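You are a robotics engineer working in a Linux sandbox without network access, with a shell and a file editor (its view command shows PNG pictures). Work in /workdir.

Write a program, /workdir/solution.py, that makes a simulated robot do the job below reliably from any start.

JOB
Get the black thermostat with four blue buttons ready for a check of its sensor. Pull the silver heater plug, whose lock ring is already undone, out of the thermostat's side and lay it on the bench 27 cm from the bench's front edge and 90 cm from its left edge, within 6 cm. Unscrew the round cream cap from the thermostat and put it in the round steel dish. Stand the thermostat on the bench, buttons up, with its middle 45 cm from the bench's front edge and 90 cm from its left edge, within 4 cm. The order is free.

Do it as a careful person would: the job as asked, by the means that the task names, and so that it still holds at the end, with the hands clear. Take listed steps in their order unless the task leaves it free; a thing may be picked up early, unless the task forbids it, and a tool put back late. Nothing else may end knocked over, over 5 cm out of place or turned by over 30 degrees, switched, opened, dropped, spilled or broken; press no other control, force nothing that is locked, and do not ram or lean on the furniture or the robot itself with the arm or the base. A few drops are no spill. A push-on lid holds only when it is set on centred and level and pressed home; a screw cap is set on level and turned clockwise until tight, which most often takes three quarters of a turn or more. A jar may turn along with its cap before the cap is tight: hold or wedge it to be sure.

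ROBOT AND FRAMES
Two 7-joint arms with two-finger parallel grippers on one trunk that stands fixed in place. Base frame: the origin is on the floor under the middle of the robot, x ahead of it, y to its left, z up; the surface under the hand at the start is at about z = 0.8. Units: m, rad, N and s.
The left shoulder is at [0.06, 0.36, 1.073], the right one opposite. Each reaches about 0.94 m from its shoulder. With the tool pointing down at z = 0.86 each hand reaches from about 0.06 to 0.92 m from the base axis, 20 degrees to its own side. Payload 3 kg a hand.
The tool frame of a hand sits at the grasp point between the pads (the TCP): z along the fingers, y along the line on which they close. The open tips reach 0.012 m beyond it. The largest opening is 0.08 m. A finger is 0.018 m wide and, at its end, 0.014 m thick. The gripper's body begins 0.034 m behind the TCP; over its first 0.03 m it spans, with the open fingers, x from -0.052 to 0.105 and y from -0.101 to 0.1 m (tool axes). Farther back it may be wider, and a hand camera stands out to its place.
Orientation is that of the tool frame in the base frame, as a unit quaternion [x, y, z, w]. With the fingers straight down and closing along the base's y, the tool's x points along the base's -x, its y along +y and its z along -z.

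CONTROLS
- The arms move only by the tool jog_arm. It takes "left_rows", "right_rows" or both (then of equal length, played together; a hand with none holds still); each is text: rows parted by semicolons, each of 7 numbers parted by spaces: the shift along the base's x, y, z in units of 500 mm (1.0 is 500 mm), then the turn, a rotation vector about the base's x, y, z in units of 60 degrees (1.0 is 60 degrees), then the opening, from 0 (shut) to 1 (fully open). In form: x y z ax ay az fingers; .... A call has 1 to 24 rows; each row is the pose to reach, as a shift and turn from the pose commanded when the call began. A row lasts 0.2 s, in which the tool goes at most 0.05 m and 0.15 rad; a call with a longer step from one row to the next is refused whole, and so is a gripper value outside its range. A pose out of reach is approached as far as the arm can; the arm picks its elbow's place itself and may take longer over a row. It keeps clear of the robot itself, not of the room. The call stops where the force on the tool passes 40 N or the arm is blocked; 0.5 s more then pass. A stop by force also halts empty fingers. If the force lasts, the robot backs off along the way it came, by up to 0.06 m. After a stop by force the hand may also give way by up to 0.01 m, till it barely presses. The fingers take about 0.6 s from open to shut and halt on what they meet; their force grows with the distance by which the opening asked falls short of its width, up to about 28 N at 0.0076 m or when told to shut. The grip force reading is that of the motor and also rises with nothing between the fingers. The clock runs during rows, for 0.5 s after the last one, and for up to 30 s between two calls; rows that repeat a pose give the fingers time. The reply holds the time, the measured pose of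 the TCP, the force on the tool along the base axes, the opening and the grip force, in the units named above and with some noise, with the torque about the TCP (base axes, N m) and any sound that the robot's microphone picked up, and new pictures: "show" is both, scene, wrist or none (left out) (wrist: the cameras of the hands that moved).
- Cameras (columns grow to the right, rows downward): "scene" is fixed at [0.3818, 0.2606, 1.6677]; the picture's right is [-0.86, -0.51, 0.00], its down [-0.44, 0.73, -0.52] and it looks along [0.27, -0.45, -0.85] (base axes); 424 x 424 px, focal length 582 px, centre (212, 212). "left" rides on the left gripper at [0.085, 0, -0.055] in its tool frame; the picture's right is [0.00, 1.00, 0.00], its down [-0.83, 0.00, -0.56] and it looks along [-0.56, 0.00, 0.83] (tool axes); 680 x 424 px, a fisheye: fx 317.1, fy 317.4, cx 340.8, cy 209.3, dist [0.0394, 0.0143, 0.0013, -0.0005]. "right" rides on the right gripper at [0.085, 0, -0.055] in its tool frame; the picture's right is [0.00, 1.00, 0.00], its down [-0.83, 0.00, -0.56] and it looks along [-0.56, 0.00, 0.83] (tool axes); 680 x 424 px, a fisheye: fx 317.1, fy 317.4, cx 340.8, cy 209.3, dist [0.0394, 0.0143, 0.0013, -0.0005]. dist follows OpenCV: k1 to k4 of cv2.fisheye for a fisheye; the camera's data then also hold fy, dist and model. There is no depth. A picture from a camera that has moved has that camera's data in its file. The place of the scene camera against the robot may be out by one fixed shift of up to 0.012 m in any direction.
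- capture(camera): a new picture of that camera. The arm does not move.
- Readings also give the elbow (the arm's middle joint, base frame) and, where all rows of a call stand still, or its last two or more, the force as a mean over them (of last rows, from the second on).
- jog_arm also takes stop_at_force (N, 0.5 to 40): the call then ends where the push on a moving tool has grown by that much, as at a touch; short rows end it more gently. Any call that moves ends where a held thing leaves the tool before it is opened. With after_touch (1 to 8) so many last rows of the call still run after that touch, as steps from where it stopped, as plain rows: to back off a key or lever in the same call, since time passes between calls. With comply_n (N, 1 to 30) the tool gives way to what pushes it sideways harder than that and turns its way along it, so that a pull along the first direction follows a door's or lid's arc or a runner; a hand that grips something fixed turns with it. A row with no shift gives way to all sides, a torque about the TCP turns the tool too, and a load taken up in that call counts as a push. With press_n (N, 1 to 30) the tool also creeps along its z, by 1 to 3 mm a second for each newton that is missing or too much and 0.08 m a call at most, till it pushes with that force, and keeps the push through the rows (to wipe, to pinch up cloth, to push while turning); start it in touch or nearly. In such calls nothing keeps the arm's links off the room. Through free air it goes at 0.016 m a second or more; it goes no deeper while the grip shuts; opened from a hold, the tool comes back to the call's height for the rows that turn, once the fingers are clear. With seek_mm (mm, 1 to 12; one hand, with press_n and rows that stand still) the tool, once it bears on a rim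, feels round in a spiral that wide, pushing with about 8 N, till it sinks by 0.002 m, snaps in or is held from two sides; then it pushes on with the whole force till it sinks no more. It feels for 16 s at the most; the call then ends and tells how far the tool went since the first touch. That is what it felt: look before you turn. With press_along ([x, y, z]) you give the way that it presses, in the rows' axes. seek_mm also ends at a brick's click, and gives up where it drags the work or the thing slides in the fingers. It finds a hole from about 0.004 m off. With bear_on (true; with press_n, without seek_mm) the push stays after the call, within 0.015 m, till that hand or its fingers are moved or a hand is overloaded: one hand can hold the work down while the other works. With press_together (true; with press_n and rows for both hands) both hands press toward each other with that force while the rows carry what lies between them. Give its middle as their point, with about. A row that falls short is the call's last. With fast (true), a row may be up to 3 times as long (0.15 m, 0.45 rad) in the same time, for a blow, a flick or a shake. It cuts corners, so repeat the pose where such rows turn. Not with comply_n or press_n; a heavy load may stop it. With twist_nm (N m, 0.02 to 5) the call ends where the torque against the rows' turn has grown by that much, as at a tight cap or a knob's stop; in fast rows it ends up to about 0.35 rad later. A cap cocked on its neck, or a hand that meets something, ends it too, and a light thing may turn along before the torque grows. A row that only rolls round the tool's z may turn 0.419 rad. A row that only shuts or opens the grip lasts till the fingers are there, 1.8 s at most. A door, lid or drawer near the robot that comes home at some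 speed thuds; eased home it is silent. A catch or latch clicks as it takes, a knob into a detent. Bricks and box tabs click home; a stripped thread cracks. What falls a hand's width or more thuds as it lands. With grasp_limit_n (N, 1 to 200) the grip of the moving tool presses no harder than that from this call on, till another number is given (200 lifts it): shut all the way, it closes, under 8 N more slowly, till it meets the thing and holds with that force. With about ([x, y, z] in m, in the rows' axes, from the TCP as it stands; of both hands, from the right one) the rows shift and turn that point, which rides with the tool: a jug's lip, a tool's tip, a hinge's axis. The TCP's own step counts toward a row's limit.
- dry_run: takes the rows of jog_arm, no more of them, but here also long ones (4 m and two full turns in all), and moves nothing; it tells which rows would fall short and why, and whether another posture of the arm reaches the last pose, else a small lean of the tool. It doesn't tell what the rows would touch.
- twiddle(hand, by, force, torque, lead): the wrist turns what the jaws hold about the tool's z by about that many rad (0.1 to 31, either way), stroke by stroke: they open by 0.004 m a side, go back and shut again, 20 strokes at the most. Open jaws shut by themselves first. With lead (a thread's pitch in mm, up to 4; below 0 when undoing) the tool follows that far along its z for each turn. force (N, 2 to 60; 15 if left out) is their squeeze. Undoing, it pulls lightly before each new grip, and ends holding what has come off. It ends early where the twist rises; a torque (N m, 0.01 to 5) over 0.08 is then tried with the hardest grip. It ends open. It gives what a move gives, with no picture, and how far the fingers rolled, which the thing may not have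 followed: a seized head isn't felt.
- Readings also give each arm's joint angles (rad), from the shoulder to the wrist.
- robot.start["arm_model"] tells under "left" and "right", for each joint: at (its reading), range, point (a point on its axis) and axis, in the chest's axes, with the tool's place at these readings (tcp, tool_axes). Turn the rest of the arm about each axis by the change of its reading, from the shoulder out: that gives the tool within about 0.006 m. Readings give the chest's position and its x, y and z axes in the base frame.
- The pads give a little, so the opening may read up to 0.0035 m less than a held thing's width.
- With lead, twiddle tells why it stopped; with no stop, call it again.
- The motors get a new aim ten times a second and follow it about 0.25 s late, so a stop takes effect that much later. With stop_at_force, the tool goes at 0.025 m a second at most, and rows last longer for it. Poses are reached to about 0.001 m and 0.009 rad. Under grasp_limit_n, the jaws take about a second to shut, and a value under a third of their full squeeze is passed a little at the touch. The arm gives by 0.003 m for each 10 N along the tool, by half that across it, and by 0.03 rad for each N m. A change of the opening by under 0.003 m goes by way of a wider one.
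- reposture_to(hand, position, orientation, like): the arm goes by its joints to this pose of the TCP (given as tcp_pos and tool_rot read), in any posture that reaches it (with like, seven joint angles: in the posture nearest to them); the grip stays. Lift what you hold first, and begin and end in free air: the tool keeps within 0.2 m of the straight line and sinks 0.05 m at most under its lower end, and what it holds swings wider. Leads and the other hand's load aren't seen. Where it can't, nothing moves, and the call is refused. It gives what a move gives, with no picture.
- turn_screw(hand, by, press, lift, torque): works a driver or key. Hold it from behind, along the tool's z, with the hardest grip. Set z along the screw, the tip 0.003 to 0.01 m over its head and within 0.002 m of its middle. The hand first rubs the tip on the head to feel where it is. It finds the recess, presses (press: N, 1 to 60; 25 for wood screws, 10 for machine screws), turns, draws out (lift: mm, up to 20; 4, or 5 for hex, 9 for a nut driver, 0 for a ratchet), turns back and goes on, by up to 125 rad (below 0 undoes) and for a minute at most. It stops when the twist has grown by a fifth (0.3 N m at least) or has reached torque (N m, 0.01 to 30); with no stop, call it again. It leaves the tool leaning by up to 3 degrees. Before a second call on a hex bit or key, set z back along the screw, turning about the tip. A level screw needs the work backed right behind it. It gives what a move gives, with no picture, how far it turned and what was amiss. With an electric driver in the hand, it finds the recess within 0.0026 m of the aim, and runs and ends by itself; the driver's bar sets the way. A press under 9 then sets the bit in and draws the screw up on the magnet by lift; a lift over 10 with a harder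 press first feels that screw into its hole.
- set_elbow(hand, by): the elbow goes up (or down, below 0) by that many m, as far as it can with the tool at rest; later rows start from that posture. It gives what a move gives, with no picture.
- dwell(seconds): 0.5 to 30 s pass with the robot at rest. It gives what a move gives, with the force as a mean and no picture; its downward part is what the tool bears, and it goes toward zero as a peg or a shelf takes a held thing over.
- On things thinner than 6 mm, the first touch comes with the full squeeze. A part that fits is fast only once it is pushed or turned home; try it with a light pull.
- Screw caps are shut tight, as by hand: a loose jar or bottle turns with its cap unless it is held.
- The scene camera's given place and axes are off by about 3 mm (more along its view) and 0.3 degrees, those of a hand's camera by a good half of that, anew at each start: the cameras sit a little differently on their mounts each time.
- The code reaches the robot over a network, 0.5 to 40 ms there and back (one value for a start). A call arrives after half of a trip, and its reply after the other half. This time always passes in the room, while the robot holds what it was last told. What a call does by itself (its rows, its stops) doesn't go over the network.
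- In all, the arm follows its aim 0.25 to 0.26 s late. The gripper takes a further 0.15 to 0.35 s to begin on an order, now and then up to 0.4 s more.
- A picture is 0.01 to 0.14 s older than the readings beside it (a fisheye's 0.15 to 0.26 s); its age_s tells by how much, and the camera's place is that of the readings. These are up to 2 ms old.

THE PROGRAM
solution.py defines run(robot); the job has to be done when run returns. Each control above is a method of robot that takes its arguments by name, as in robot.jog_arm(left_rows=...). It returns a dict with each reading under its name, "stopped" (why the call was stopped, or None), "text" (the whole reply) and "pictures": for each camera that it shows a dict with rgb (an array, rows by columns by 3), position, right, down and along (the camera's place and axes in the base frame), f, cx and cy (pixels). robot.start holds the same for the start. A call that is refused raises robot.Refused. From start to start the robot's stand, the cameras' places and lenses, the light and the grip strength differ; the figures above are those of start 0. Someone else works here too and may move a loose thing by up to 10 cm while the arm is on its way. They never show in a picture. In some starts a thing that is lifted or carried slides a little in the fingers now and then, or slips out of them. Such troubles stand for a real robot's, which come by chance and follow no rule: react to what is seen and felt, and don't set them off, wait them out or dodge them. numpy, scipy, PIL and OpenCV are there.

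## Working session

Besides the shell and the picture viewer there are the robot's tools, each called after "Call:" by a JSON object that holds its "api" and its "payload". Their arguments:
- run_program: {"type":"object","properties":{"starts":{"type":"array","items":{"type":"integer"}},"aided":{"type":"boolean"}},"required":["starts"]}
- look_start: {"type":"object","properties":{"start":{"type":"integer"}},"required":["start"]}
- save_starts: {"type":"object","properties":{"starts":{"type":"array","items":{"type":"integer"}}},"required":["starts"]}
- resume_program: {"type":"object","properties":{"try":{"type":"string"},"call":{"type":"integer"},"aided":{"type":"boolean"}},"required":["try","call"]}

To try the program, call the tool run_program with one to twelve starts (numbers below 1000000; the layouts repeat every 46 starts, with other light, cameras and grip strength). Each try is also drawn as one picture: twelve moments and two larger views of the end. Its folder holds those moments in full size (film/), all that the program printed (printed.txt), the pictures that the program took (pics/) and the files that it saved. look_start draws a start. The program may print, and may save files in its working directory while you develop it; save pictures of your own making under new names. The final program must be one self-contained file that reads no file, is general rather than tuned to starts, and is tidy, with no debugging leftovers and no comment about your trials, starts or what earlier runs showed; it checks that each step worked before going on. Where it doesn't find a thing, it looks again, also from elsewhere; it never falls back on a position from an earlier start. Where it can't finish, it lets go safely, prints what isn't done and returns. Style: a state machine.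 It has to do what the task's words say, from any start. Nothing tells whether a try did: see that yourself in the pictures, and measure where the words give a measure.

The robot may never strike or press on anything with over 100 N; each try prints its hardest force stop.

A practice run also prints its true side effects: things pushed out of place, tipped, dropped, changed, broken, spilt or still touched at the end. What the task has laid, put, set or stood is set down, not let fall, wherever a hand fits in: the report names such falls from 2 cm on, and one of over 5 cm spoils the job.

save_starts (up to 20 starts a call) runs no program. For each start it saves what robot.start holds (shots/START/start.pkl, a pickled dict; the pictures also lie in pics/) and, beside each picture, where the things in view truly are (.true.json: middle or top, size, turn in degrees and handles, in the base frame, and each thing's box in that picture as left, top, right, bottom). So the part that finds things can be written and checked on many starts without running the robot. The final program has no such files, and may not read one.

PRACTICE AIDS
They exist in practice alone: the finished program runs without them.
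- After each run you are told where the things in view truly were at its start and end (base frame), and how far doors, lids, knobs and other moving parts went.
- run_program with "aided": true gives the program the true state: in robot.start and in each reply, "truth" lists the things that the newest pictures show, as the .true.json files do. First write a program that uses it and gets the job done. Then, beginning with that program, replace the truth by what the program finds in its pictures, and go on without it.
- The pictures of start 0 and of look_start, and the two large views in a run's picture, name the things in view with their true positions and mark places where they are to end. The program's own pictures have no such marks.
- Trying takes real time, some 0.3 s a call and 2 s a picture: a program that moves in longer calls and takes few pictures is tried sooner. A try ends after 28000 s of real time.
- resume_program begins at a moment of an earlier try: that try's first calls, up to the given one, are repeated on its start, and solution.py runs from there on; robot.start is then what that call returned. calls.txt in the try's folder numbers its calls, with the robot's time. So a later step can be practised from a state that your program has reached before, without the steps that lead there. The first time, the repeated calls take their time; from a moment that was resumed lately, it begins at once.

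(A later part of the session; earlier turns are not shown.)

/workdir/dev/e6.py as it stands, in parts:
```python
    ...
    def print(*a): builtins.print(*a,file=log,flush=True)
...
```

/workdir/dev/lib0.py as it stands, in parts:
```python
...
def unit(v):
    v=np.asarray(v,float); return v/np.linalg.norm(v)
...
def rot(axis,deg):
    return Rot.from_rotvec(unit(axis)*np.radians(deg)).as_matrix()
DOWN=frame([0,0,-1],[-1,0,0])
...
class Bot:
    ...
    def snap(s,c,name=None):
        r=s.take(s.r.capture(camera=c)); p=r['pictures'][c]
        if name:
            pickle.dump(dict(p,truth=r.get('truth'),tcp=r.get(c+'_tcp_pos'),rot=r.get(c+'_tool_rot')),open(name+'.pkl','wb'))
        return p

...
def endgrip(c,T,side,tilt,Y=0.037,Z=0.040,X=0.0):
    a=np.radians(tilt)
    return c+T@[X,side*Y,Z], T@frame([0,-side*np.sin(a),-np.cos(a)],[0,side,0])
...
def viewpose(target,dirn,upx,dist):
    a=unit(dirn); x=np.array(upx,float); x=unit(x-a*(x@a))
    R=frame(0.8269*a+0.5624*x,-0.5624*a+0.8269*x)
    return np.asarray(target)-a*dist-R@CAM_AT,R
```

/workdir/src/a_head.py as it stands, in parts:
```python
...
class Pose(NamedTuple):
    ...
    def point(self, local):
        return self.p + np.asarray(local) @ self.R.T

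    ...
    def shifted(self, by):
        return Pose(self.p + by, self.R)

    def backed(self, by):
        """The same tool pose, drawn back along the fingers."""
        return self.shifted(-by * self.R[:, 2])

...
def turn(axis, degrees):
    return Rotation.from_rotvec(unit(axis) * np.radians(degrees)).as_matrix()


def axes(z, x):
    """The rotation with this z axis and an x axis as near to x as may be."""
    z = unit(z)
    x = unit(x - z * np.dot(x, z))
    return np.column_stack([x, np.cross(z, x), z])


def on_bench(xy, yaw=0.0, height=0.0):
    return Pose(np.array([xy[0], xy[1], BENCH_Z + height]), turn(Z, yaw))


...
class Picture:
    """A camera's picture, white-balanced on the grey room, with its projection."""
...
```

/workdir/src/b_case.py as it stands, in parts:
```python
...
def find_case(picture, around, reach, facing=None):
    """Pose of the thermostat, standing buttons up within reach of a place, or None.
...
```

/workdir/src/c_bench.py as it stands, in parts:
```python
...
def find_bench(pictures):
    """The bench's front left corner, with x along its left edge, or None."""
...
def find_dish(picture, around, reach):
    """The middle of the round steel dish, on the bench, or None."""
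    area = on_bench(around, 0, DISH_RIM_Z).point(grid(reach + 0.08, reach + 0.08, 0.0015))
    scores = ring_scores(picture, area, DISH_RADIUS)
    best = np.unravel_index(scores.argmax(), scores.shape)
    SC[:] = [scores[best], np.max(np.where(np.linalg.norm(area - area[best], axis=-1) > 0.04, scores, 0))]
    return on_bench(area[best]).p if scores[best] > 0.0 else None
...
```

View /workdir/v/b.png

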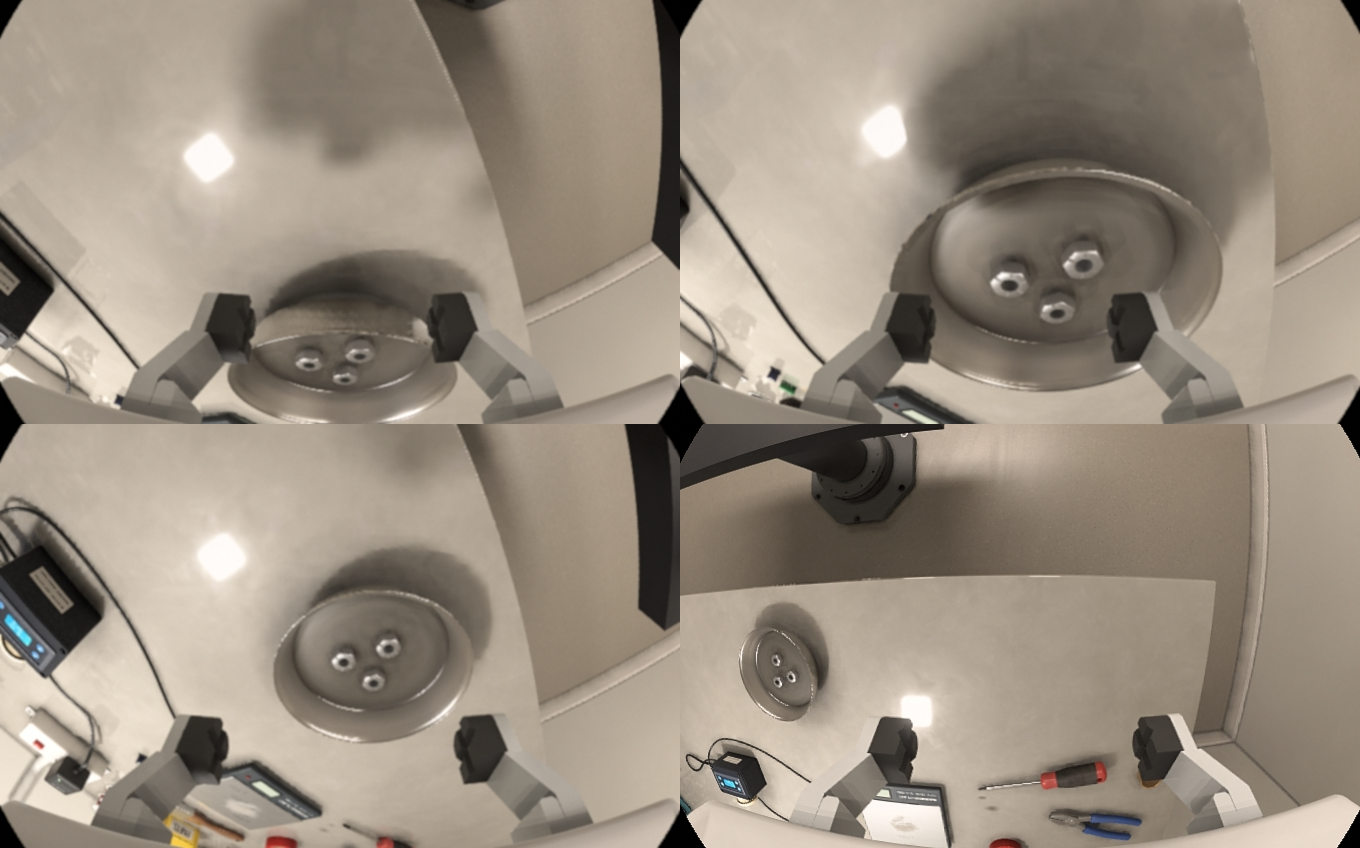

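```bash
cd /workdir && cat > src/e_hands.py <<'EOF'


# ---------------------------------------------------------------- moving the hands

class Trouble(Exception):
    """A step didn't go as planned."""


def between(start, end, stride, sweep):
    """Poses from start (left out) to end, at most stride metres and sweep radians apart."""
    shift = end.p - start.p
    spin = Rotation.from_matrix(end.R @ start.R.T).as_rotvec()
    count = int(np.ceil(max(np.linalg.norm(shift) / stride, np.linalg.norm(spin) / sweep, 1)))
    return [Pose(start.p + shift * k, Rotation.from_rotvec(spin * k).as_matrix() @ start.R)
            for k in np.arange(1, count + 1) / count]


class Hand:
    """One arm with its gripper. The aim is the pose last commanded."""

    def __init__(self, robot, side, readings):
        self.robot, self.side, self.readings = robot, side, readings
        self.aim = self.pose
        self.jaws = 0.0 if self.read("grasp_force") > 5 else min(1.0, self.opening / 0.08)

    def read(self, name):
        return self.readings[f"{self.side}_{name}"]

    @property
    def pose(self):
        return Pose(np.array(self.read("tcp_pos")),
                    Rotation.from_quat(self.read("tool_rot")).as_matrix())

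    @property
    def opening(self):
        return self.read("opening")

    @property
    def force(self):
        """The force on the tool, as a mean where the last call gave one."""
        return np.array(self.readings.get(f"{self.side}_mean force", self.read("force")))

    def holds(self, widths):
        return self.jaws == 0 and widths[0] < self.opening < widths[1]

    def note(self, reply):
        self.readings.pop(f"{self.side}_mean force", None)
        self.readings.update(reply)
        return reply

    def look(self):
        return Picture(self.note(self.robot.capture(camera=self.side))["pictures"][self.side])

    def rows(self, poses):
        steps = [[*(pose.p - self.aim.p) / 0.5,
                  *Rotation.from_matrix(pose.R @ self.aim.R.T).as_rotvec() / (np.pi / 3), self.jaws]
                 for pose in poses]
        return {f"{self.side}_rows": "; ".join(" ".join(f"{v:.5f}" for v in step) for step in steps)}

    def play(self, poses, **options):
        """Run one call of rows. False if it was stopped or fell short."""
        reply = self.note(self.robot.jog_arm(**self.rows(poses), **options))
        self.aim = poses[-1]
        if reply["stopped"] or np.linalg.norm(self.aim.p - self.pose.p) > 0.02:
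            self.aim = self.pose
            return False
        return True

    def try_move(self, goal, jaws=None, stride=0.04, sweep=0.125, settle=0, **options):
        """Go straight to a pose and stand there for settle rows. False if it didn't get there."""
        self.jaws = self.jaws if jaws is None else jaws
        poses = between(self.aim, goal, stride, sweep) + [goal] * settle
        return all(self.play(poses[k:k + 24], **options) for k in range(0, len(poses), 24))

    def move(self, goal, **options):
        if not self.try_move(goal, **options):
            why = self.readings["stopped"] or "it fell short"
            raise Trouble(f"the {self.side} hand didn't get there: {why}")

    def grip(self, jaws):
        self.jaws = jaws
        self.play([self.aim])

    def reaches(self, goal):
        rows = self.rows(between(self.aim, goal, 0.2, 0.4))
        return "fall short" not in self.robot.dry_run(**rows)["text"]

    def lower(self, z, force):
        """Go down until something is felt, or to height z."""
        self.try_move(self.aim.shifted(Z * (z - self.aim.p[2])), stop_at_force=force)
EOF
cat > src/f_job.py <<'EOF'


# ---------------------------------------------------------------- the job

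CAMERA_AT = np.array([0.085, 0, -0.055])
CAMERA_LEAN = 34.2

CASE_WIDTHS = (0.064, 0.074)
CAP_WIDTHS = (0.0415, 0.051)
PLUG_WIDTHS = (0.009, 0.021)
CAP_JAWS = 0.75
PLUG_JAWS = 0.4

SURVEY = [Pose(np.array(p), turn(Y, 20) @ DOWN)
          for p in ([0.45, 0.40, 1.12], [0.54, 0.62, 1.06], [0.47, 0.72, 1.16])]
PARK = {"left": Pose(np.array([0.45, 0.58, 1.12]), turn(Y, 20) @ DOWN),
        "right": Pose(np.array([0.45, -0.35, 1.12]), turn(Y, 20) @ DOWN)}

# The left hand takes the case by its free end, leaning away from the cap and the buttons.
CASE_GRIP = Pose(np.array([0, 0.040, 0.044]), turn(X, -28) @ axes(-Z, Y))
HOVER = 0.0015

# For unscrewing, the case is tipped up on its edge, where both arms reach it well.
WORK_EDGE = (0.63, 0.05)
WORK_YAW = -68
WORK_TILT = 38
STROKE = (-5, 60)


def view_of(target, heading, lean, distance):
    """Tool pose whose camera looks at a point along a heading, leaning from straight down."""
    tool = turn(Z, heading) @ turn(Y, CAMERA_LEAN - lean) @ DOWN
    along = turn(Z, heading) @ turn(Y, -lean) @ -Z
    return Pose(np.asarray(target) - along * distance - tool @ CAMERA_AT, tool)


def tipped(edge, tilt):
    """The case tipped up on the bottom edge that lies opposite the cap."""
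    R = turn(Z, WORK_YAW) @ turn(Y, -tilt)
    return Pose(on_bench(edge, 0, HOVER + 0.001).p + R[:, 0] * CASE_HALF[0], R)


class Job:
    """Each state is a method that returns the next one, or None at the end."""

    def __init__(self, robot):
        self.robot = robot
        readings = dict(robot.start)
        self.left, self.right = (Hand(robot, side, readings) for side in ("left", "right"))
        self.bench = self.case = self.dish = None
        self.cap_is = "on"
        self.plug_is = "in"

    def run(self):
        state = self.survey
        while state:
            state = state()

    def scene(self):
        return Picture(self.robot.capture(camera="scene")["pictures"]["scene"])

    def place(self, distances):
        return self.bench.point([distances[0], -distances[1], 0])

    def park(self, hand):
        hand.move(hand.aim.shifted(Z * max(0.0, 1.0 - hand.aim.p[2])))
        hand.move(PARK[hand.side], jaws=1.0)

    def survey(self):
        self.right.move(PARK["right"], jaws=1.0)
        pictures = []
        for pose in SURVEY:
            self.left.move(pose, jaws=1.0, settle=2)
            pictures.append(self.left.look())
        self.bench = find_bench(pictures)
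        self.dish = find_dish(pictures[0], (0.6, 0.2), 0.35)
        return self.grip_case

    def locate_case(self):
        facing = self.case.yaw if self.case else None
        case = find_case(self.scene(), (0.7, 0.05), 0.45, facing)
        for _ in range(4):
            seen = []
            for heading in (0, -90):
                self.left.move(view_of(case.point(PANEL), case.yaw + heading, 27, 0.2), settle=3)
                seen.append(find_case(self.left.look(), case.p, 0.15, case.yaw))
            if gap(seen[0].p, seen[1].p) < 0.01 and gap(seen[0].p, case.p) < 0.025:
                error = np.linalg.solve(np.eye(2) - turn(Z, -90)[:2, :2], (seen[0].p - seen[1].p)[:2])
                self.case = on_bench(seen[0].p[:2] - error, seen[1].yaw)
                return
            case = seen[1]
        raise Trouble("the thermostat can't be found")

    def grip_case(self):
        self.locate_case()
        grip = self.case @ CASE_GRIP
        self.left.move(grip.shifted(0.075 * Z + 0.01 * self.case.R[:, 1]), jaws=1.0, settle=2)
        seen = find_case(self.left.look(), self.case.p, 0.03, self.case.yaw)
        if not seen or gap(seen.p, self.case.p) > 0.01:
            self.park(self.left)
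            return self.grip_case
        self.left.move(grip.backed(0.03))
        self.left.move(grip, stop_at_force=6, settle=1)
        self.left.grip(0.0)
        if not self.left.holds(CASE_WIDTHS):
            raise Trouble("the thermostat isn't in the left hand")
        return self.present if self.cap_is == "on" else self.pull_plug

    def carry_case(self, case, **options):
        self.left.move(case @ CASE_GRIP, **options)
        self.case = case
        if not self.left.holds(CASE_WIDTHS):
            raise Trouble("the thermostat has left the hand")

    def present(self):
        self.carry_case(self.case.shifted(HOVER * Z))
        self.carry_case(tipped(WORK_EDGE, 0), stride=0.02)
        self.left.look()
        for tilt in (WORK_TILT / 2, WORK_TILT):
            self.carry_case(tipped(WORK_EDGE, tilt))
        self.left.look()
        return self.unscrew

    def unscrew(self):
        right, axis = self.right, self.case.R[:, 0]
        middle = self.case.point(CAP_MIDDLE)

        def on_axis(out, roll):
            return Pose(middle + axis * out, self.case.R @ turn(X, roll) @ axes(-X, -Y))

        right.move(on_axis(0.145, 0))
        right.move(on_axis(0.065, STROKE[0]), jaws=CAP_JAWS, settle=2)
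        right.look()
        right.move(on_axis(0.02, STROKE[0]))
        right.move(on_axis(0, STROKE[0]), stop_at_force=6, settle=1)
        for stroke in range(1, 25):
            right.grip(0.0)
            if not right.holds(CAP_WIDTHS):
                raise Trouble("the cap isn't between the fingers")
            right.move(on_axis(0, STROKE[1]), sweep=0.125 if stroke == 1 else 0.3, settle=3, twist_nm=1.6)
            sideways = right.force - axis * (right.force @ axis)
            if np.linalg.norm(sideways) > 1.5:
                middle = middle + 0.0003 * sideways
            if stroke >= 9 and stroke % 2 and self.rock_off(on_axis(0, STROKE[1])):
                break
            right.grip(CAP_JAWS)
            right.move(on_axis(0, STROKE[1]))
            right.move(on_axis(0, STROKE[0]), sweep=0.3, settle=1)
        right.move(on_axis(0.05, STROKE[1]), stride=0.02, settle=2)
        right.look()
        self.cap_is = "held"
        right.move(Pose(np.array([0.62, -0.13, 0.92]), turn(Z, 40) @ DOWN))
        right.move(Pose(np.array([0.55, -0.12, 0.85]), turn(Z, 40) @ DOWN), settle=2)
        right.look()
        for tilt in (WORK_TILT / 2, 0):
            self.carry_case(tipped(WORK_EDGE, tilt))
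        self.stand_case(on_bench(self.bench.point([CASE_PLACE[0] - 0.09, 0.05 - CASE_PLACE[1], 0]), 0))
        return self.put_cap

    def rock_off(self, seat):
        right = self.right
        for pull in (0.008, 0.012, 0.016):
            drawn = seat.backed(pull)
            right.play([Pose(drawn.p, drawn.R @ turn(X, 6 * side))
                        for side in (0, 1, 1, 0, -1, -1, 0, 1, 1, 0, -1, -1, 0, 0, 0, 0)])
            if right.force @ seat.R[:, 2] < 2:
                return True
        right.move(seat, settle=1)
        return False

    def stand_case(self, case):
        self.carry_case(case.shifted(HOVER * Z), stride=0.02, settle=1)
        self.left.lower(self.left.aim.p[2] - 0.005, 4)
        self.left.grip(1.0)
        self.left.move(self.left.aim.backed(0.08), settle=2)
        self.left.look()
        self.park(self.left)

    def put_cap(self):
        right = self.right
        self.left.move(SURVEY[0], settle=2)
        self.dish = find_dish(self.left.look(), self.dish, 0.2)
        self.scene()
        self.park(self.left)
        tool = turn(Z, 135) @ DOWN
        offset = turn(Z, 135) @ X * 0.031
        right.move(Pose(right.aim.p * [1, 1, 0] + Z * 0.866, right.aim.R))
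        for _ in range(4):
            right.move(Pose(self.dish + offset + Z * 0.066, tool), settle=2)
            seen = find_dish(right.look(), self.dish, 0.14)
            moved, self.dish = gap(seen, self.dish), seen
            if moved < 0.006:
                break
        right.move(Pose(self.dish + offset + Z * 0.04, tool), settle=1)
        right.lower(BENCH_Z + DISH_FLOOR_Z + 0.011, 3)
        right.move(right.aim.shifted(0.001 * Z))
        right.grip(0.68)
        right.move(right.aim.shifted(0.06 * Z))
        right.move(view_of(self.dish + DISH_FLOOR_Z * Z, 70, 20, 0.22), jaws=1.0, settle=2)
        right.look()
        self.cap_is = "in dish"
        self.park(right)
        return self.grip_case

    def pull_plug(self):
        right, case = self.right, self.case
        grip = case @ Pose(PLUG_GRIP, turn(X, 15) @ axes(-Z, -Y))
        right.move(grip.backed(0.15), jaws=PLUG_JAWS)
        right.move(grip.backed(0.06), settle=2)
        right.look()
        right.move(grip.backed(0.025))
        right.move(grip, stop_at_force=6, settle=1)
        right.grip(0.0)
        if not right.holds(PLUG_WIDTHS):
            raise Trouble("the plug isn't between the fingers")
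        right.move(grip.shifted(case.R @ [0, -0.028, 0]), stride=0.004, settle=2)
        right.look()
        right.move(grip.shifted(case.R @ [-0.07, -0.035, 0]))
        goal = self.place(PLUG_PLACE)
        right.move(Pose(goal + [-0.005, -0.01, 0.025], turn(Z, -50) @ grip.R), settle=2)
        right.look()
        right.lower(BENCH_Z + 0.01, 3)
        right.grip(PLUG_JAWS)
        right.move(right.aim.shifted(0.06 * Z))
        self.park(right)
        self.carry_case(self.case.shifted(HOVER * Z))
        self.stand_case(on_bench(self.place(CASE_PLACE), 20))
        right.move(view_of(goal, 0, 17, 0.22), settle=2)
        right.look()
        self.park(right)
        self.scene()


def run(robot):
    Job(robot).run()
EOF
cat > dev/harness.py <<'EOF'


# ---- development harness
import pickle, sys, traceback
np.set_printoptions(precision=4, suppress=True, linewidth=200)
_log = open('log.txt', 'w')
def log(*a): print(*a, file=_log, flush=True)
class Spy:
    def __init__(s, robot):
        s.r = robot; s.start = robot.start; s.Refused = robot.Refused; s.n = 0; s.truth = {}; s.seen = {}; s.t = 0
        s.watch(robot.start)
    def watch(s, r):
        s.t = r.get('time', s.t)
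        for t in r.get('truth') or []:
            s.truth[t['name']] = t
            n = t['name']
            if n in ('thermostat', 'steel parts dish', 'sensor cap', 'heater plug') and (n not in s.seen or np.linalg.norm(np.array(t['centre']) - s.seen[n]) > 0.004):
                s.seen[n] = np.array(t['centre']); log('      TRUE', s.t, n, t['centre'], t['yaw'], t['tilt'])
    def __getattr__(s, name):
        f = getattr(s.r, name)
        def call(**kw):
            r = f(**kw); s.n += 1; s.watch(r)
            st = [x.name for x in traceback.extract_stack() if x.name in Job.__dict__ and x.name != 'run']
            if r.get('stopped'): log('   STOP', s.n, s.t, '/'.join(st), r['stopped'][:150])
            for line in r.get('text', '').split('\n'):
                if 'sound' in line or 'heard' in line: log('   SOUND', s.n, s.t, line[:150])
            if name == 'jog_arm':
                h = 'left' if 'left_rows' in kw else 'right'
                log(f"  .{s.n} {s.t} {'/'.join(st)} {h[0]} p={r[h+'_tcp_pos']} F={r.get(h+'_mean force', r[h+'_force'])} o={r['left_opening']},{r['right_opening']}")
            if name == 'capture':
                c = kw['camera']; p = dict(r['pictures'][c])
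                pickle.dump(dict(p, truth=list(s.truth.values()), fresh=[t['name'] for t in r.get('truth') or []],
                                 hands={h: (r.get(h + '_tcp_pos'), r.get(h + '_tool_rot'), r.get(h + '_opening')) for h in ('left', 'right')}),
                            open(f"p{s.n:03d}_{st[-1] if c != 'scene' else st[-2]}_{c}.pkl", 'wb'))
            return r
        return call
def _wrap(name):
    f = globals()[name]
    def g(*a, **k):
        r = f(*a, **k)
        log('  ', name, (r.p, round(float(r.yaw), 1)) if isinstance(r, Pose) else r)
        return r
    globals()[name] = g
for _n in [n for n in globals() if n.startswith('find_')]: _wrap(_n)
_run = run
def run(robot):
    try: _run(Spy(robot))
    except Exception:
        log(traceback.format_exc()); print(traceback.format_exc()[-400:])
EOF
cat > mk.sh <<'EOF'
#!/bin/bash
cd /workdir; cat src/[a-z]_*.py > solution.py
[ "$1" = dev ] && cat dev/harness.py >> solution.py
python -m py_compile solution.py
EOF
chmod +x mk.sh; ./mk.sh dev; python - <<'EOF'
exec(open('/workdir/solution.py').read().split('# ---- development')[0])
import sys; sys.path.insert(0,'/workdir/dev')
import lib0
p,R=lib0.viewpose([.7,0,.856],lib0.rot(Z,-90)@lib0.unit([0.45,0,-0.89]),-(lib0.rot(Z,-90)@X),0.2); v=view_of([.7,0,.856],-90,26.8,0.2); print(p-v.p,np.abs(R-v.R).max())
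p,R=lib0.endgrip(np.zeros(3),np.eye(3),1,28,Y=.04,Z=.044); print(p-CASE_GRIP.p,np.abs(R-CASE_GRIP.R).max())
p,R=lib0.endgrip(np.zeros(3),np.eye(3),-1,15); print(np.abs(R-turn(X, 15) @ axes(-Z, -Y)).max())
EOF
```

```text
[ 0.      0.0001 -0.    ] 2.011600648416101e-05
[0. 0. 0.] 2.220446049250313e-16
1.1102230246251565e-16
```

```bash
cd /workdir && python - <<'EOF'
s=open('dev/harness.py').read()
s=s.replace("        return r\n    globals()[name] = g","        if r is None and name == 'find_bench': r = on_bench(np.array(SPY[0].truth['thermostat']['centre'][:2]) + [-0.36, 0.85])\n        return r\n    globals()[name] = g")
s=s.replace("    try: _run(Spy(robot))","    SPY[:] = [Spy(robot)]\n    try: _run(SPY[0])").replace("_run = run\n","_run = run\nSPY = []\n")
open('dev/harness.py','w').write(s)
EOF
./mk.sh dev
```

```text
(no output)
```

Call:
{"api": "run_program", "payload": {"starts": [0,1,2], "aided": true}}

```text
start 0: the program ran to its end; ended at 172 s after 119 calls; force stops 0; side effects: thermostat is still touched; sensor cap is still touched; picture: runs/025_start0/film.png
truly, at the start (base frame, m): heater plug middle [0.664, -0.013, 0.832], turned 104.0 degrees; sensor housing middle [0.712, 0.051, 0.829], slid to 0.0 (shut 0.0, open 0.0); thermostat middle [0.67, 0.05, 0.828], turned -90.0 degrees; nut middle [0.448, 0.268, 0.818], turned -70.0 degrees; nut middle [0.458, 0.236, 0.818], turned -40.0 degrees; steel parts dish middle [0.44, 0.25, 0.821], turned -90.0 degrees; nut middle [0.422, 0.242, 0.818], turned -90.0 degrees; fan lock ring middle [0.615, -0.225, 0.808], turned to 360.0 degrees (shut 0.0, open 360.0); fan plug middle [0.616, -0.236, 0.807], turned 11.0 degrees; aa battery middle [0.987, -0.186, 1.092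], turned 0.0 degrees; heater lock ring middle [0.664, -0.002, 0.832], turned to 360.0 degrees (shut 0.0, open 360.0); nut middle [0.976, -0.187, 1.016], turned -7.0 degrees; aa battery middle [0.995, -0.206, 1.092], turned 0.0 degrees; heater lead middle [0.645, 0.122, 0.805]; unit button middle [0.865, -0.12, 0.858], slid to -0.0 (shut 0.0, open 0.002); washer middle [0.976, -0.284, 1.013], turned -7.0 degrees
truly, at the end (base frame, m): sensor housing middle [0.711, 0.046, 0.829], slid to 0.0 (shut 0.0, open 0.0); thermostat middle [0.67, 0.046, 0.828], turned -91.0 degrees; sensor cap middle [0.66, -0.027, 0.842], turned 62.0 degrees; down arrow button middle [0.663, 0.07, 0.855], slid to -0.0 (shut 0.0, open 0.001); up arrow button middle [0.678, 0.07, 0.855], slid to -0.0 (shut 0.0, open 0.001); power button middle [0.663, 0.019, 0.855], slid to -0.0 (shut 0.0, open 0.001); settings button middle [0.677, 0.019, 0.855], slid to -0.0 (shut 0.0, open 0.001); heater lead middle [0.645, 0.12, 0.805]; supply lead middle [0.73, -0.01, 0.807]; fan lock ring middle [0.615, -0.225, 0.808], turned to 360.0 degrees (shut 0.0, open 360.0); fan plug middle [0.616, -0.236, 0.807], turned 11.0 degrees; unit button middle [0.865, -0.12, 0.858], slid to -0.0 (shut 0.0, open 0.002); room thermometer middle [0.871, -0.121, 0.829], turned -102.0 degrees; socket switch middle [0.927, 0.15, 0.835], turned to 12.0 degrees (shut -12.0, open 12.0); power adapter middle [0.913, 0.21, 0.843], turned -90.0 degrees; steel parts dish middle [0.44, 0.25, 0.821], turned -90.0 degrees
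truly, parts that move: sensor housing slides from 0 (shut) to 0 (open) mm: 0 at the start, 0 to 0 on the way, 0 at the end; fan lock ring turns from 0 (shut) to 360 (open) degrees: 360 at the start, 360 to 360 on the way, 360 at the end; heater lock ring turns from 0 (shut) to 360 (open) degrees: 360 at the start, 358.9 to 360 on the way, 358.9 at the end; unit button slides from 0 (shut) to 2 (open) mm: -0 at the start, -0 to -0 on the way, -0 at the end; socket switch turns from -12 (shut) to 12 (open) degrees: 12 at the start, 12 to 12 on the way, 12 at the end; power button slides from 0 (shut) to 1 (open) mm: -0 at the start, -0 to -0 on the way, -0 at the end; down arrow button slides from 0 (shut) to 1 (open) mm: -0 at the start, -0 to -0 on the way, -0 at the end; settings button slides from 0 (shut) to 1 (open) mm: -0 at the start, -0 to -0 on the way, -0 at the end
p, stop_at_force=6, settle=1)
    ~~~~~~~~~~^^^^^^^^^^^^^^^^^^^^^^^^^^^^^^^^^
  File "solution.py", line 351, in move
    raise Trouble(f"the {self.side} hand didn't get there: {why}")
<run_path>.Trouble: the right hand didn't get there: stopped in row 1 (right hand): the force on the tool changed by as much as was asked; the commanded pose now lies on the row's line, as far along as the tool got

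start 1: the program ran to its end; ended at 36 s after 28 calls; force stops 0; side effects: thermostat is still touched; sensor cap is still touched; picture: runs/025_start1/film.png
truly, at the start (base frame, m): heater plug middle [0.714, -0.063, 0.832], turned 104.0 degrees; sensor housing middle [0.762, 0.001, 0.829], slid to 0.0 (shut 0.0, open 0.0); thermostat middle [0.72, 0.0, 0.828], turned -90.0 degrees; nut middle [0.498, 0.218, 0.818], turned -70.0 degrees; nut middle [0.472, 0.192, 0.818], turned -90.0 degrees; nut middle [0.508, 0.186, 0.818], turned -40.0 degrees; steel parts dish middle [0.49, 0.2, 0.821], turned -90.0 degrees; fan lock ring middle [0.665, -0.275, 0.808], turned to 360.0 degrees (shut 0.0, open 360.0); fan plug middle [0.666, -0.286, 0.807], turned 11.0 degrees; heater lock ring middle [0.714, -0.052, 0.832], turned to 360.0 degrees (shut 0.0, open 360.0); heater lead middle [0.695, 0.072, 0.805]; supply lead middle [0.779, -0.059, 0.807]; sensor cap middle [0.775, 0.001, 0.829], turned -90.0 degrees; fan lead middle [0.782, -0.482, 0.802]; unit button middle [0.915, -0.17, 0.858], slid to -0.0 (shut 0.0, open 0.002); warming plate middle [0.765, 0.36, 0.808], turned -90.0 degrees
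truly, at the end (base frame, m): heater plug middle [0.582, -0.002, 0.842], turned -52.0 degrees; sensor housing middle [0.659, 0.003, 0.862], slid to -0.0 (shut 0.0, open 0.0); thermostat middle [0.636, 0.031, 0.841], turned -142.0 degrees; work bench top [0.75, 0.0, 0.8], turned -90.0 degrees; sensor cap middle [0.666, -0.007, 0.868], turned -142.0 degrees; settings button middle [0.612, 0.019, 0.869], slid to -0.0 (shut 0.0, open 0.001); power button middle [0.603, 0.029, 0.862], slid to -0.0 (shut 0.0, open 0.001); heater lead middle [0.644, 0.113, 0.806]; output socket middle [0.593, 0.007, 0.842], slid to 0.0 (shut 0.0, open 0.0); heater lock ring middle [0.591, 0.005, 0.842], turned to 360.0 degrees (shut 0.0, open 360.0); supply lead middle [0.7, -0.016, 0.809]; nut middle [0.508, 0.186, 0.818], turned -40.0 degrees; steel parts dish middle [0.49, 0.2, 0.821], turned -90.0 degrees; nut middle [0.498, 0.218, 0.818], turned -70.0 degrees; nut middle [0.472, 0.192, 0.818], turned -90.0 degrees; fan lock ring middle [0.665, -0.275, 0.808], turned to 360.0 degrees (shut 0.0, open 360.0)
truly, parts that move: sensor housing slides from 0 (shut) to 0 (open) mm: 0 at the start, 0 to 0 on the way, -0 at the end; fan lock ring turns from 0 (shut) to 360 (open) degrees: 360 at the start, 360 to 360 on the way, 360 at the end; heater lock ring turns from 0 (shut) to 360 (open) degrees: 360 at the start, 360 to 360 on the way, 360 at the end; unit button slides from 0 (shut) to 2 (open) mm: -0 at the start, -0 to -0 on the way, -0 at the end; down arrow button slides from 0 (shut) to 1 (open) mm: -0 at the start, -0 to -0 on the way, -0 at the end; power button slides from 0 (shut) to 1 (open) mm: -0 at the start, -0 to -0 on the way, -0 at the end; up arrow button slides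 from 0 (shut) to 1 (open) mm: -0 at the start, -0 to -0 on the way, -0 at the end; settings button slides from 0 (shut) to 1 (open) mm: -0 at the start, -0 to -0 on the way, -0 at the end
6, settle=1)
    ~~~~~~~~~~^^^^^^^^^^^^^^^^^^^^^^^^^^^^^^^^^^^^^^^^^^^^^^^^^^
  File "solution.py", line 351, in move
    raise Trouble(f"the {self.side} hand didn't get there: {why}")
<run_path>.Trouble: the right hand didn't get there: stopped in row 1 (right hand): the force on the tool changed by as much as was asked; the commanded pose now lies on the row's line, as far along as the tool got

start 2: the program ran to its end; ended at 164 s after 115 calls; force stops 0; side effects: sensor cap is still touched; picture: runs/025_start2/film.png
truly, at the start (base frame, m): heater plug middle [0.714, 0.037, 0.832], turned 104.0 degrees; sensor housing middle [0.762, 0.101, 0.829], slid to 0.0 (shut 0.0, open 0.0); thermostat middle [0.72, 0.1, 0.828], turned -90.0 degrees; nut middle [0.498, 0.318, 0.818], turned -70.0 degrees; nut middle [0.508, 0.286, 0.818], turned -40.0 degrees; steel parts dish middle [0.49, 0.3, 0.821], turned -90.0 degrees; nut middle [0.472, 0.292, 0.818], turned -90.0 degrees; fan lock ring middle [0.665, -0.175, 0.808], turned to 360.0 degrees (shut 0.0, open 360.0); fan plug middle [0.666, -0.186, 0.807], turned 11.0 degrees; heater lead middle [0.695, 0.172, 0.805]; heater lock ring middle [0.714, 0.048, 0.832], turned to 360.0 degrees (shut 0.0, open 360.0); unit button middle [0.915, -0.07, 0.858], slid to -0.0 (shut 0.0, open 0.002); warming plate middle [0.765, 0.46, 0.808], turned -90.0 degrees; fan rotor middle [0.914, -0.299, 0.856], turned to -0.0 degrees (shut 0.0, open 360.0); nut middle [1.026, -0.137, 1.016], turned -7.0 degrees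; washer middle [1.026, -0.234, 1.013], turned -7.0 degrees
truly, at the end (base frame, m): heater plug middle [0.714, 0.031, 0.835], turned -11.0 degrees; sensor housing middle [0.761, 0.095, 0.832], slid to 0.0 (shut 0.0, open 0.0); thermostat middle [0.719, 0.093, 0.83], turned -89.0 degrees; sensor cap middle [0.489, 0.314, 0.912], turned 135.0 degrees; nut middle [0.472, 0.292, 0.818], turned -90.0 degrees; nut middle [0.498, 0.318, 0.818], turned -70.0 degrees; steel parts dish middle [0.49, 0.3, 0.821], turned -90.0 degrees; nut middle [0.508, 0.286, 0.818], turned -40.0 degrees; heater lead middle [0.693, 0.173, 0.806]; warming plate middle [0.765, 0.46, 0.808], turned -90.0 degrees; heater lock ring middle [0.714, 0.041, 0.834], turned to 360.0 degrees (shut 0.0, open 360.0); capacitor middle [0.85, 0.315, 0.807], turned -60.0 degrees; cross screwdriver middle [0.67, 0.7, 0.815], turned -78.0 degrees; terminal block middle [0.87, 0.345, 0.805], turned -78.0 degrees; supply lead middle [0.791, 0.047, 0.807]
truly, parts that move: sensor housing slides from 0 (shut) to 0 (open) mm: 0 at the start, 0 to 0 on the way, 0 at the end; fan lock ring turns from 0 (shut) to 360 (open) degrees: 360 at the start, 360 to 360 on the way, 360 at the end; heater lock ring turns from 0 (shut) to 360 (open) degrees: 360 at the start, 360 to 360 on the way, 360 at the end; unit button slides from 0 (shut) to 2 (open) mm: -0 at the start, -0 to -0 on the way, -0 at the end; fan rotor turns from 0 (shut) to 360 (open) degrees: -0 at the start, -0 to -0 on the way, -0 at the end; socket switch turns from -12 (shut) to 12 (open) degrees: 12 at the start, 12 to 12 on the way, 12 at the end; down arrow button slides from 0 (shut) to 1 (open) mm: -0 at the start, -0 to -0 on the way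, -0 at the end; power button slides from 0 (shut) to 1 (open) mm: -0 at the start, -0 to -0 on the way, -0 at the end
tate()
  File "solution.py", line 562, in put_cap
    right.move(view_of(self.dish + DISH_FLOOR_Z * Z, 70, 20, 0.22), jaws=1.0, settle=2)
    ~~~~~~~~~~^^^^^^^^^^^^^^^^^^^^^^^^^^^^^^^^^^^^^^^^^^^^^^^^^^^^^^^^^^^^^^^^^^^^^^^^^
  File "solution.py", line 351, in move
    raise Trouble(f"the {self.side} hand didn't get there: {why}")
<run_path>.Trouble: the right hand didn't get there: it fell short
```

```bash
cd /workdir; for d in runs/02[5-7]*; do echo $d; grep -v '^  \.' $d/log.txt | cut -c1-170; done
```

```text
runs/025_start0
      TRUE 0.0 heater plug [0.664, -0.013, 0.832] 104.0 90
      TRUE 0.0 thermostat [0.67, 0.05, 0.828] -90.0 0
      TRUE 0.0 steel parts dish [0.44, 0.25, 0.821] -90.0 0
      TRUE 2.0 sensor cap [0.725, 0.051, 0.829] -90.0 90
   find_bench (array([0.31 , 0.898, 0.8  ]), 0.0)
   find_dish [0.414  0.2675 0.8   ]
   find_case (array([0.668 , 0.0452, 0.8   ]), -0.0)
   find_case (array([0.6679, 0.0497, 0.8   ]), -0.1)
   find_case (array([0.6683, 0.0514, 0.8   ]), 0.1)
   find_case (array([0.6685, 0.0522, 0.8   ]), -0.0)
      TRUE 27.3 heater plug [0.581, -0.001, 0.836] -169.0 90
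      TRUE 27.3 thermostat [0.641, 0.018, 0.832] -157.0 0
      TRUE 27.3 sensor cap [0.663, -0.033, 0.832] -157.0 90
      TRUE 29.2 heater plug [0.576, 0.009, 0.844] -69.0 90
      TRUE 29.2 thermostat [0.636, 0.026, 0.841] -158.0 19
      TRUE 29.2 sensor cap [0.657, -0.022, 0.86] -158.0 71
      TRUE 30.5 heater plug [0.57, 0.024, 0.847] -68.0 90
      TRUE 30.5 thermostat [0.631, 0.04, 0.847] -158.0 38
      TRUE 30.5 sensor cap [0.648, 0.0, 0.882] -158.0 52
      TRUE 43.6 heater plug [0.574, 0.019, 0.842] -60.0 94
      TRUE 102.4 sensor cap [0.651, -0.006, 0.886] 46.0 53
      TRUE 103.9 sensor cap [0.665, -0.038, 0.912] 46.0 53
      TRUE 106.5 sensor cap [0.621, -0.132, 0.922] 15.0 2
      TRUE 108.0 sensor cap [0.546, -0.123, 0.852] 15.0 2
      TRUE 109.2 heater plug [0.577, 0.009, 0.839] -57.0 93
      TRUE 109.2 thermostat [0.637, 0.027, 0.84] -156.0 19
      TRUE 110.4 heater plug [0.581, -0.001, 0.833] 11.0 93
      TRUE 110.4 thermostat [0.641, 0.016, 0.832] -158.0 3
      TRUE 113.1 heater plug [0.664, -0.017, 0.836] -77.0 90
      TRUE 113.1 thermostat [0.67, 0.045, 0.831] -90.0 0
   STOP 80 114.0 unscrew/stand_case stopped in row 1 (left hand): the force on the tool changed by as much as was asked; the commanded pose now lies on the row's line, as
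      TRUE 115.9 heater plug [0.663, -0.017, 0.832] 89.0 90
   find_dish [0.414  0.2675 0.8   ]
      TRUE 129.0 sensor cap [0.545, -0.122, 0.868] 15.0 2
      TRUE 132.8 sensor cap [0.394, 0.286, 0.867] 109.0 3
   find_dish [0.4425 0.2495 0.8   ]
      TRUE 134.0 sensor cap [0.423, 0.268, 0.868] 110.0 3
   find_dish [0.4395 0.251  0.8   ]
      TRUE 135.0 sensor cap [0.42, 0.27, 0.841] 110.0 3
      TRUE 136.4 sensor cap [0.42, 0.271, 0.83] 110.0 3
   STOP 97 136.4 put_cap stopped in row 1 (right hand): the force on the tool changed by as much as was asked; the commanded pose now lies on the row's line, as far along
      TRUE 139.2 sensor cap [0.42, 0.273, 0.891] 110.0 0
      TRUE 142.1 sensor cap [0.451, 0.235, 0.949] 44.0 14
      TRUE 143.1 sensor cap [0.45, 0.234, 1.001] 44.0 14
      TRUE 147.6 sensor cap [0.447, -0.369, 1.126] -27.0 20
   find_case (array([0.6685, 0.0411, 0.8   ]), -0.9)
   find_case (array([0.668 , 0.0457, 0.8   ]), -1.2)
   find_case (array([0.6685, 0.0475, 0.8   ]), -1.0)
   find_case (array([0.6688, 0.048 , 0.8   ]), -1.2)
      TRUE 166.8 sensor cap [0.66, -0.065, 0.981] 62.0 15
      TRUE 169.0 sensor cap [0.657, -0.041, 0.891] 62.0 15
      TRUE 170.0 sensor cap [0.658, -0.032, 0.858] 62.0 15
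      TRUE 171.6 sensor cap [0.66, -0.027, 0.842] 62.0 16
   STOP 119 171.6 pull_plug stopped in row 1 (right hand): the force on the tool changed by as much as was asked; the commanded pose now lies on the row's line, as far al
Traceback (most recent call last):
  File "solution.py", line 648, in run
    try: _run(SPY[0])
         ~~~~^^^^^^^^
  File "solution.py", line 598, in run
    Job(robot).run()
    ~~~~~~~~~~~~~~^^
  File "solution.py", line 420, in run
    state = state()
  File "solution.py", line 575, in pull_plug
    right.move(grip, stop_at_force=6, settle=1)
    ~~~~~~~~~~^^^^^^^^^^^^^^^^^^^^^^^^^^^^^^^^^
  File "solution.py", line 351, in move
    raise Trouble(f"the {self.side} hand didn't get there: {why}")
<run_path>.Trouble: the right hand didn't get there: stopped in row 1 (right hand): the force on the tool changed by as much as was asked; the commanded pose now lies on 

runs/025_start1
      TRUE 0.0 heater plug [0.714, -0.063, 0.832] 104.0 90
      TRUE 0.0 thermostat [0.72, 0.0, 0.828] -90.0 0
      TRUE 0.0 steel parts dish [0.49, 0.2, 0.821] -90.0 0
      TRUE 0.0 sensor cap [0.775, 0.001, 0.829] -90.0 90
   find_bench (array([0.358, 0.848, 0.8  ]), 0.0)
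   find_dish [0.459  0.2225 0.8   ]
   find_case (array([0.7192, 0.0032, 0.8   ]), 0.1)
   find_case (array([ 0.7165, -0.0006,  0.8   ]), 0.1)
   find_case (array([0.7171, 0.0023, 0.8   ]), 0.1)
   find_case (array([0.7169, 0.005 , 0.8   ]), -0.1)
      TRUE 27.3 heater plug [0.586, -0.017, 0.833] 107.0 90
      TRUE 27.3 thermostat [0.642, 0.011, 0.828] -148.0 0
      TRUE 27.3 sensor cap [0.672, -0.035, 0.829] -148.0 90
      TRUE 29.0 heater plug [0.582, -0.012, 0.836] -54.0 90
      TRUE 29.0 thermostat [0.637, 0.019, 0.833] -145.0 9
      TRUE 29.0 sensor cap [0.669, -0.025, 0.842] -145.0 81
      TRUE 30.1 heater plug [0.581, -0.002, 0.844] -55.0 89
      TRUE 30.1 thermostat [0.635, 0.03, 0.842] -143.0 28
      TRUE 30.1 sensor cap [0.665, -0.008, 0.869] -143.0 62
   STOP 28 36.1 unscrew stopped in row 1 (right hand): the force on the tool changed by as much as was asked; the commanded pose now lies on the row's line, as far along 
Traceback (most recent call last):
  File "solution.py", line 648, in run
    try: _run(SPY[0])
         ~~~~^^^^^^^^
  File "solution.py", line 598, in run
    Job(robot).run()
    ~~~~~~~~~~~~~~^^
  File "solution.py", line 420, in run
    state = state()
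  File "solution.py", line 498, in unscrew
    right.move(on_axis(0, STROKE[0]), stop_at_force=6, settle=1)
    ~~~~~~~~~~^^^^^^^^^^^^^^^^^^^^^^^^^^^^^^^^^^^^^^^^^^^^^^^^^^
  File "solution.py", line 351, in move
    raise Trouble(f"the {self.side} hand didn't get there: {why}")
<run_path>.Trouble: the right hand didn't get there: stopped in row 1 (right hand): the force on the tool changed by as much as was asked; the commanded pose now lies on 

runs/025_start2
      TRUE 0.0 heater plug [0.714, 0.037, 0.832] 104.0 90
      TRUE 0.0 thermostat [0.72, 0.1, 0.828] -90.0 0
      TRUE 0.0 steel parts dish [0.49, 0.3, 0.821] -90.0 0
      TRUE 2.0 sensor cap [0.775, 0.101, 0.829] -90.0 90
   find_bench None
   find_dish [0.4605 0.311  0.8   ]
   find_case (array([0.7132, 0.1059, 0.8   ]), 0.1)
   find_case (array([0.7172, 0.0989, 0.8   ]), -0.1)
   find_case (array([0.7168, 0.1015, 0.8   ]), -0.1)
   find_case (array([0.7167, 0.103 , 0.8   ]), -0.3)
      TRUE 28.2 heater plug [0.582, 0.0, 0.833] 171.0 90
      TRUE 28.2 thermostat [0.642, 0.018, 0.828] -157.0 0
      TRUE 28.2 sensor cap [0.664, -0.032, 0.829] -157.0 90
      TRUE 30.1 heater plug [0.576, 0.007, 0.841] -68.0 90
      TRUE 30.1 thermostat [0.637, 0.025, 0.838] -157.0 19
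      TRUE 30.1 sensor cap [0.658, -0.023, 0.857] -157.0 71
      TRUE 31.2 heater plug [0.57, 0.019, 0.845] -68.0 90
      TRUE 31.2 thermostat [0.63, 0.036, 0.845] -157.0 38
      TRUE 31.2 sensor cap [0.648, -0.003, 0.879] -157.0 52
      TRUE 42.7 heater plug [0.574, 0.017, 0.842] -62.0 93
      TRUE 49.4 thermostat [0.634, 0.037, 0.846] -155.0 39
      TRUE 106.2 heater plug [0.572, 0.013, 0.842] -62.0 92
      TRUE 106.2 thermostat [0.631, 0.033, 0.845] -155.0 38
      TRUE 106.2 sensor cap [0.65, -0.008, 0.881] -8.0 52
      TRUE 109.9 heater plug [0.571, 0.012, 0.846] -65.0 90
      TRUE 110.8 heater plug [0.571, 0.017, 0.843] -65.0 91
      TRUE 110.8 thermostat [0.631, 0.037, 0.844] -155.0 38
      TRUE 110.8 sensor cap [0.65, -0.004, 0.88] -8.0 52
      TRUE 128.8 sensor cap [0.651, -0.008, 0.883] 105.0 52
      TRUE 130.3 sensor cap [0.664, -0.039, 0.909] 105.0 52
      TRUE 133.0 sensor cap [0.619, -0.131, 0.921] 66.0 0
      TRUE 134.5 sensor cap [0.548, -0.121, 0.849] 66.0 0
      TRUE 135.7 heater plug [0.576, 0.006, 0.839] -62.0 91
      TRUE 135.7 thermostat [0.636, 0.024, 0.839] -156.0 19
      TRUE 136.8 heater plug [0.581, -0.002, 0.832] 3.0 92
      TRUE 136.8 thermostat [0.641, 0.016, 0.83] -157.0 2
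      TRUE 139.5 heater plug [0.715, 0.033, 0.838] -87.0 88
      TRUE 139.5 thermostat [0.72, 0.095, 0.831] -89.0 2
   STOP 94 140.4 unscrew/stand_case stopped in row 1 (left hand): the force on the tool changed by as much as was asked; the commanded pose now lies on the row's line, as
   find_dish [0.4605 0.311  0.8   ]
      TRUE 152.5 sensor cap [0.548, -0.123, 0.864] 66.0 0
      TRUE 156.2 sensor cap [0.438, 0.331, 0.864] 161.0 0
   find_dish [0.489  0.3035 0.8   ]
      TRUE 157.4 sensor cap [0.469, 0.324, 0.865] 161.0 0
   find_dish [0.4875 0.302  0.8   ]
      TRUE 158.4 sensor cap [0.468, 0.322, 0.838] 161.0 0
      TRUE 159.7 sensor cap [0.468, 0.322, 0.83] 161.0 0
   STOP 111 159.7 put_cap stopped in row 1 (right hand): the force on the tool changed by as much as was asked; the commanded pose now lies on the row's line, as far alon
      TRUE 161.5 sensor cap [0.47, 0.326, 0.831] 161.0 3
      TRUE 162.4 sensor cap [0.469, 0.327, 0.89] 161.0 3
      TRUE 163.9 sensor cap [0.489, 0.314, 0.912] 135.0 5
Traceback (most recent call last):
  File "solution.py", line 648, in run
    try: _run(SPY[0])
         ~~~~^^^^^^^^
  File "solution.py", line 598, in run
    Job(robot).run()
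    ~~~~~~~~~~~~~~^^
  File "solution.py", line 420, in run
    state = state()
  File "solution.py", line 562, in put_cap
    right.move(view_of(self.dish + DISH_FLOOR_Z * Z, 70, 20, 0.22), jaws=1.0, settle=2)
    ~~~~~~~~~~^^^^^^^^^^^^^^^^^^^^^^^^^^^^^^^^^^^^^^^^^^^^^^^^^^^^^^^^^^^^^^^^^^^^^^^^^
  File "solution.py", line 351, in move
    raise Trouble(f"the {self.side} hand didn't get there: {why}")
<run_path>.Trouble: the right hand didn't get there: it fell short
```

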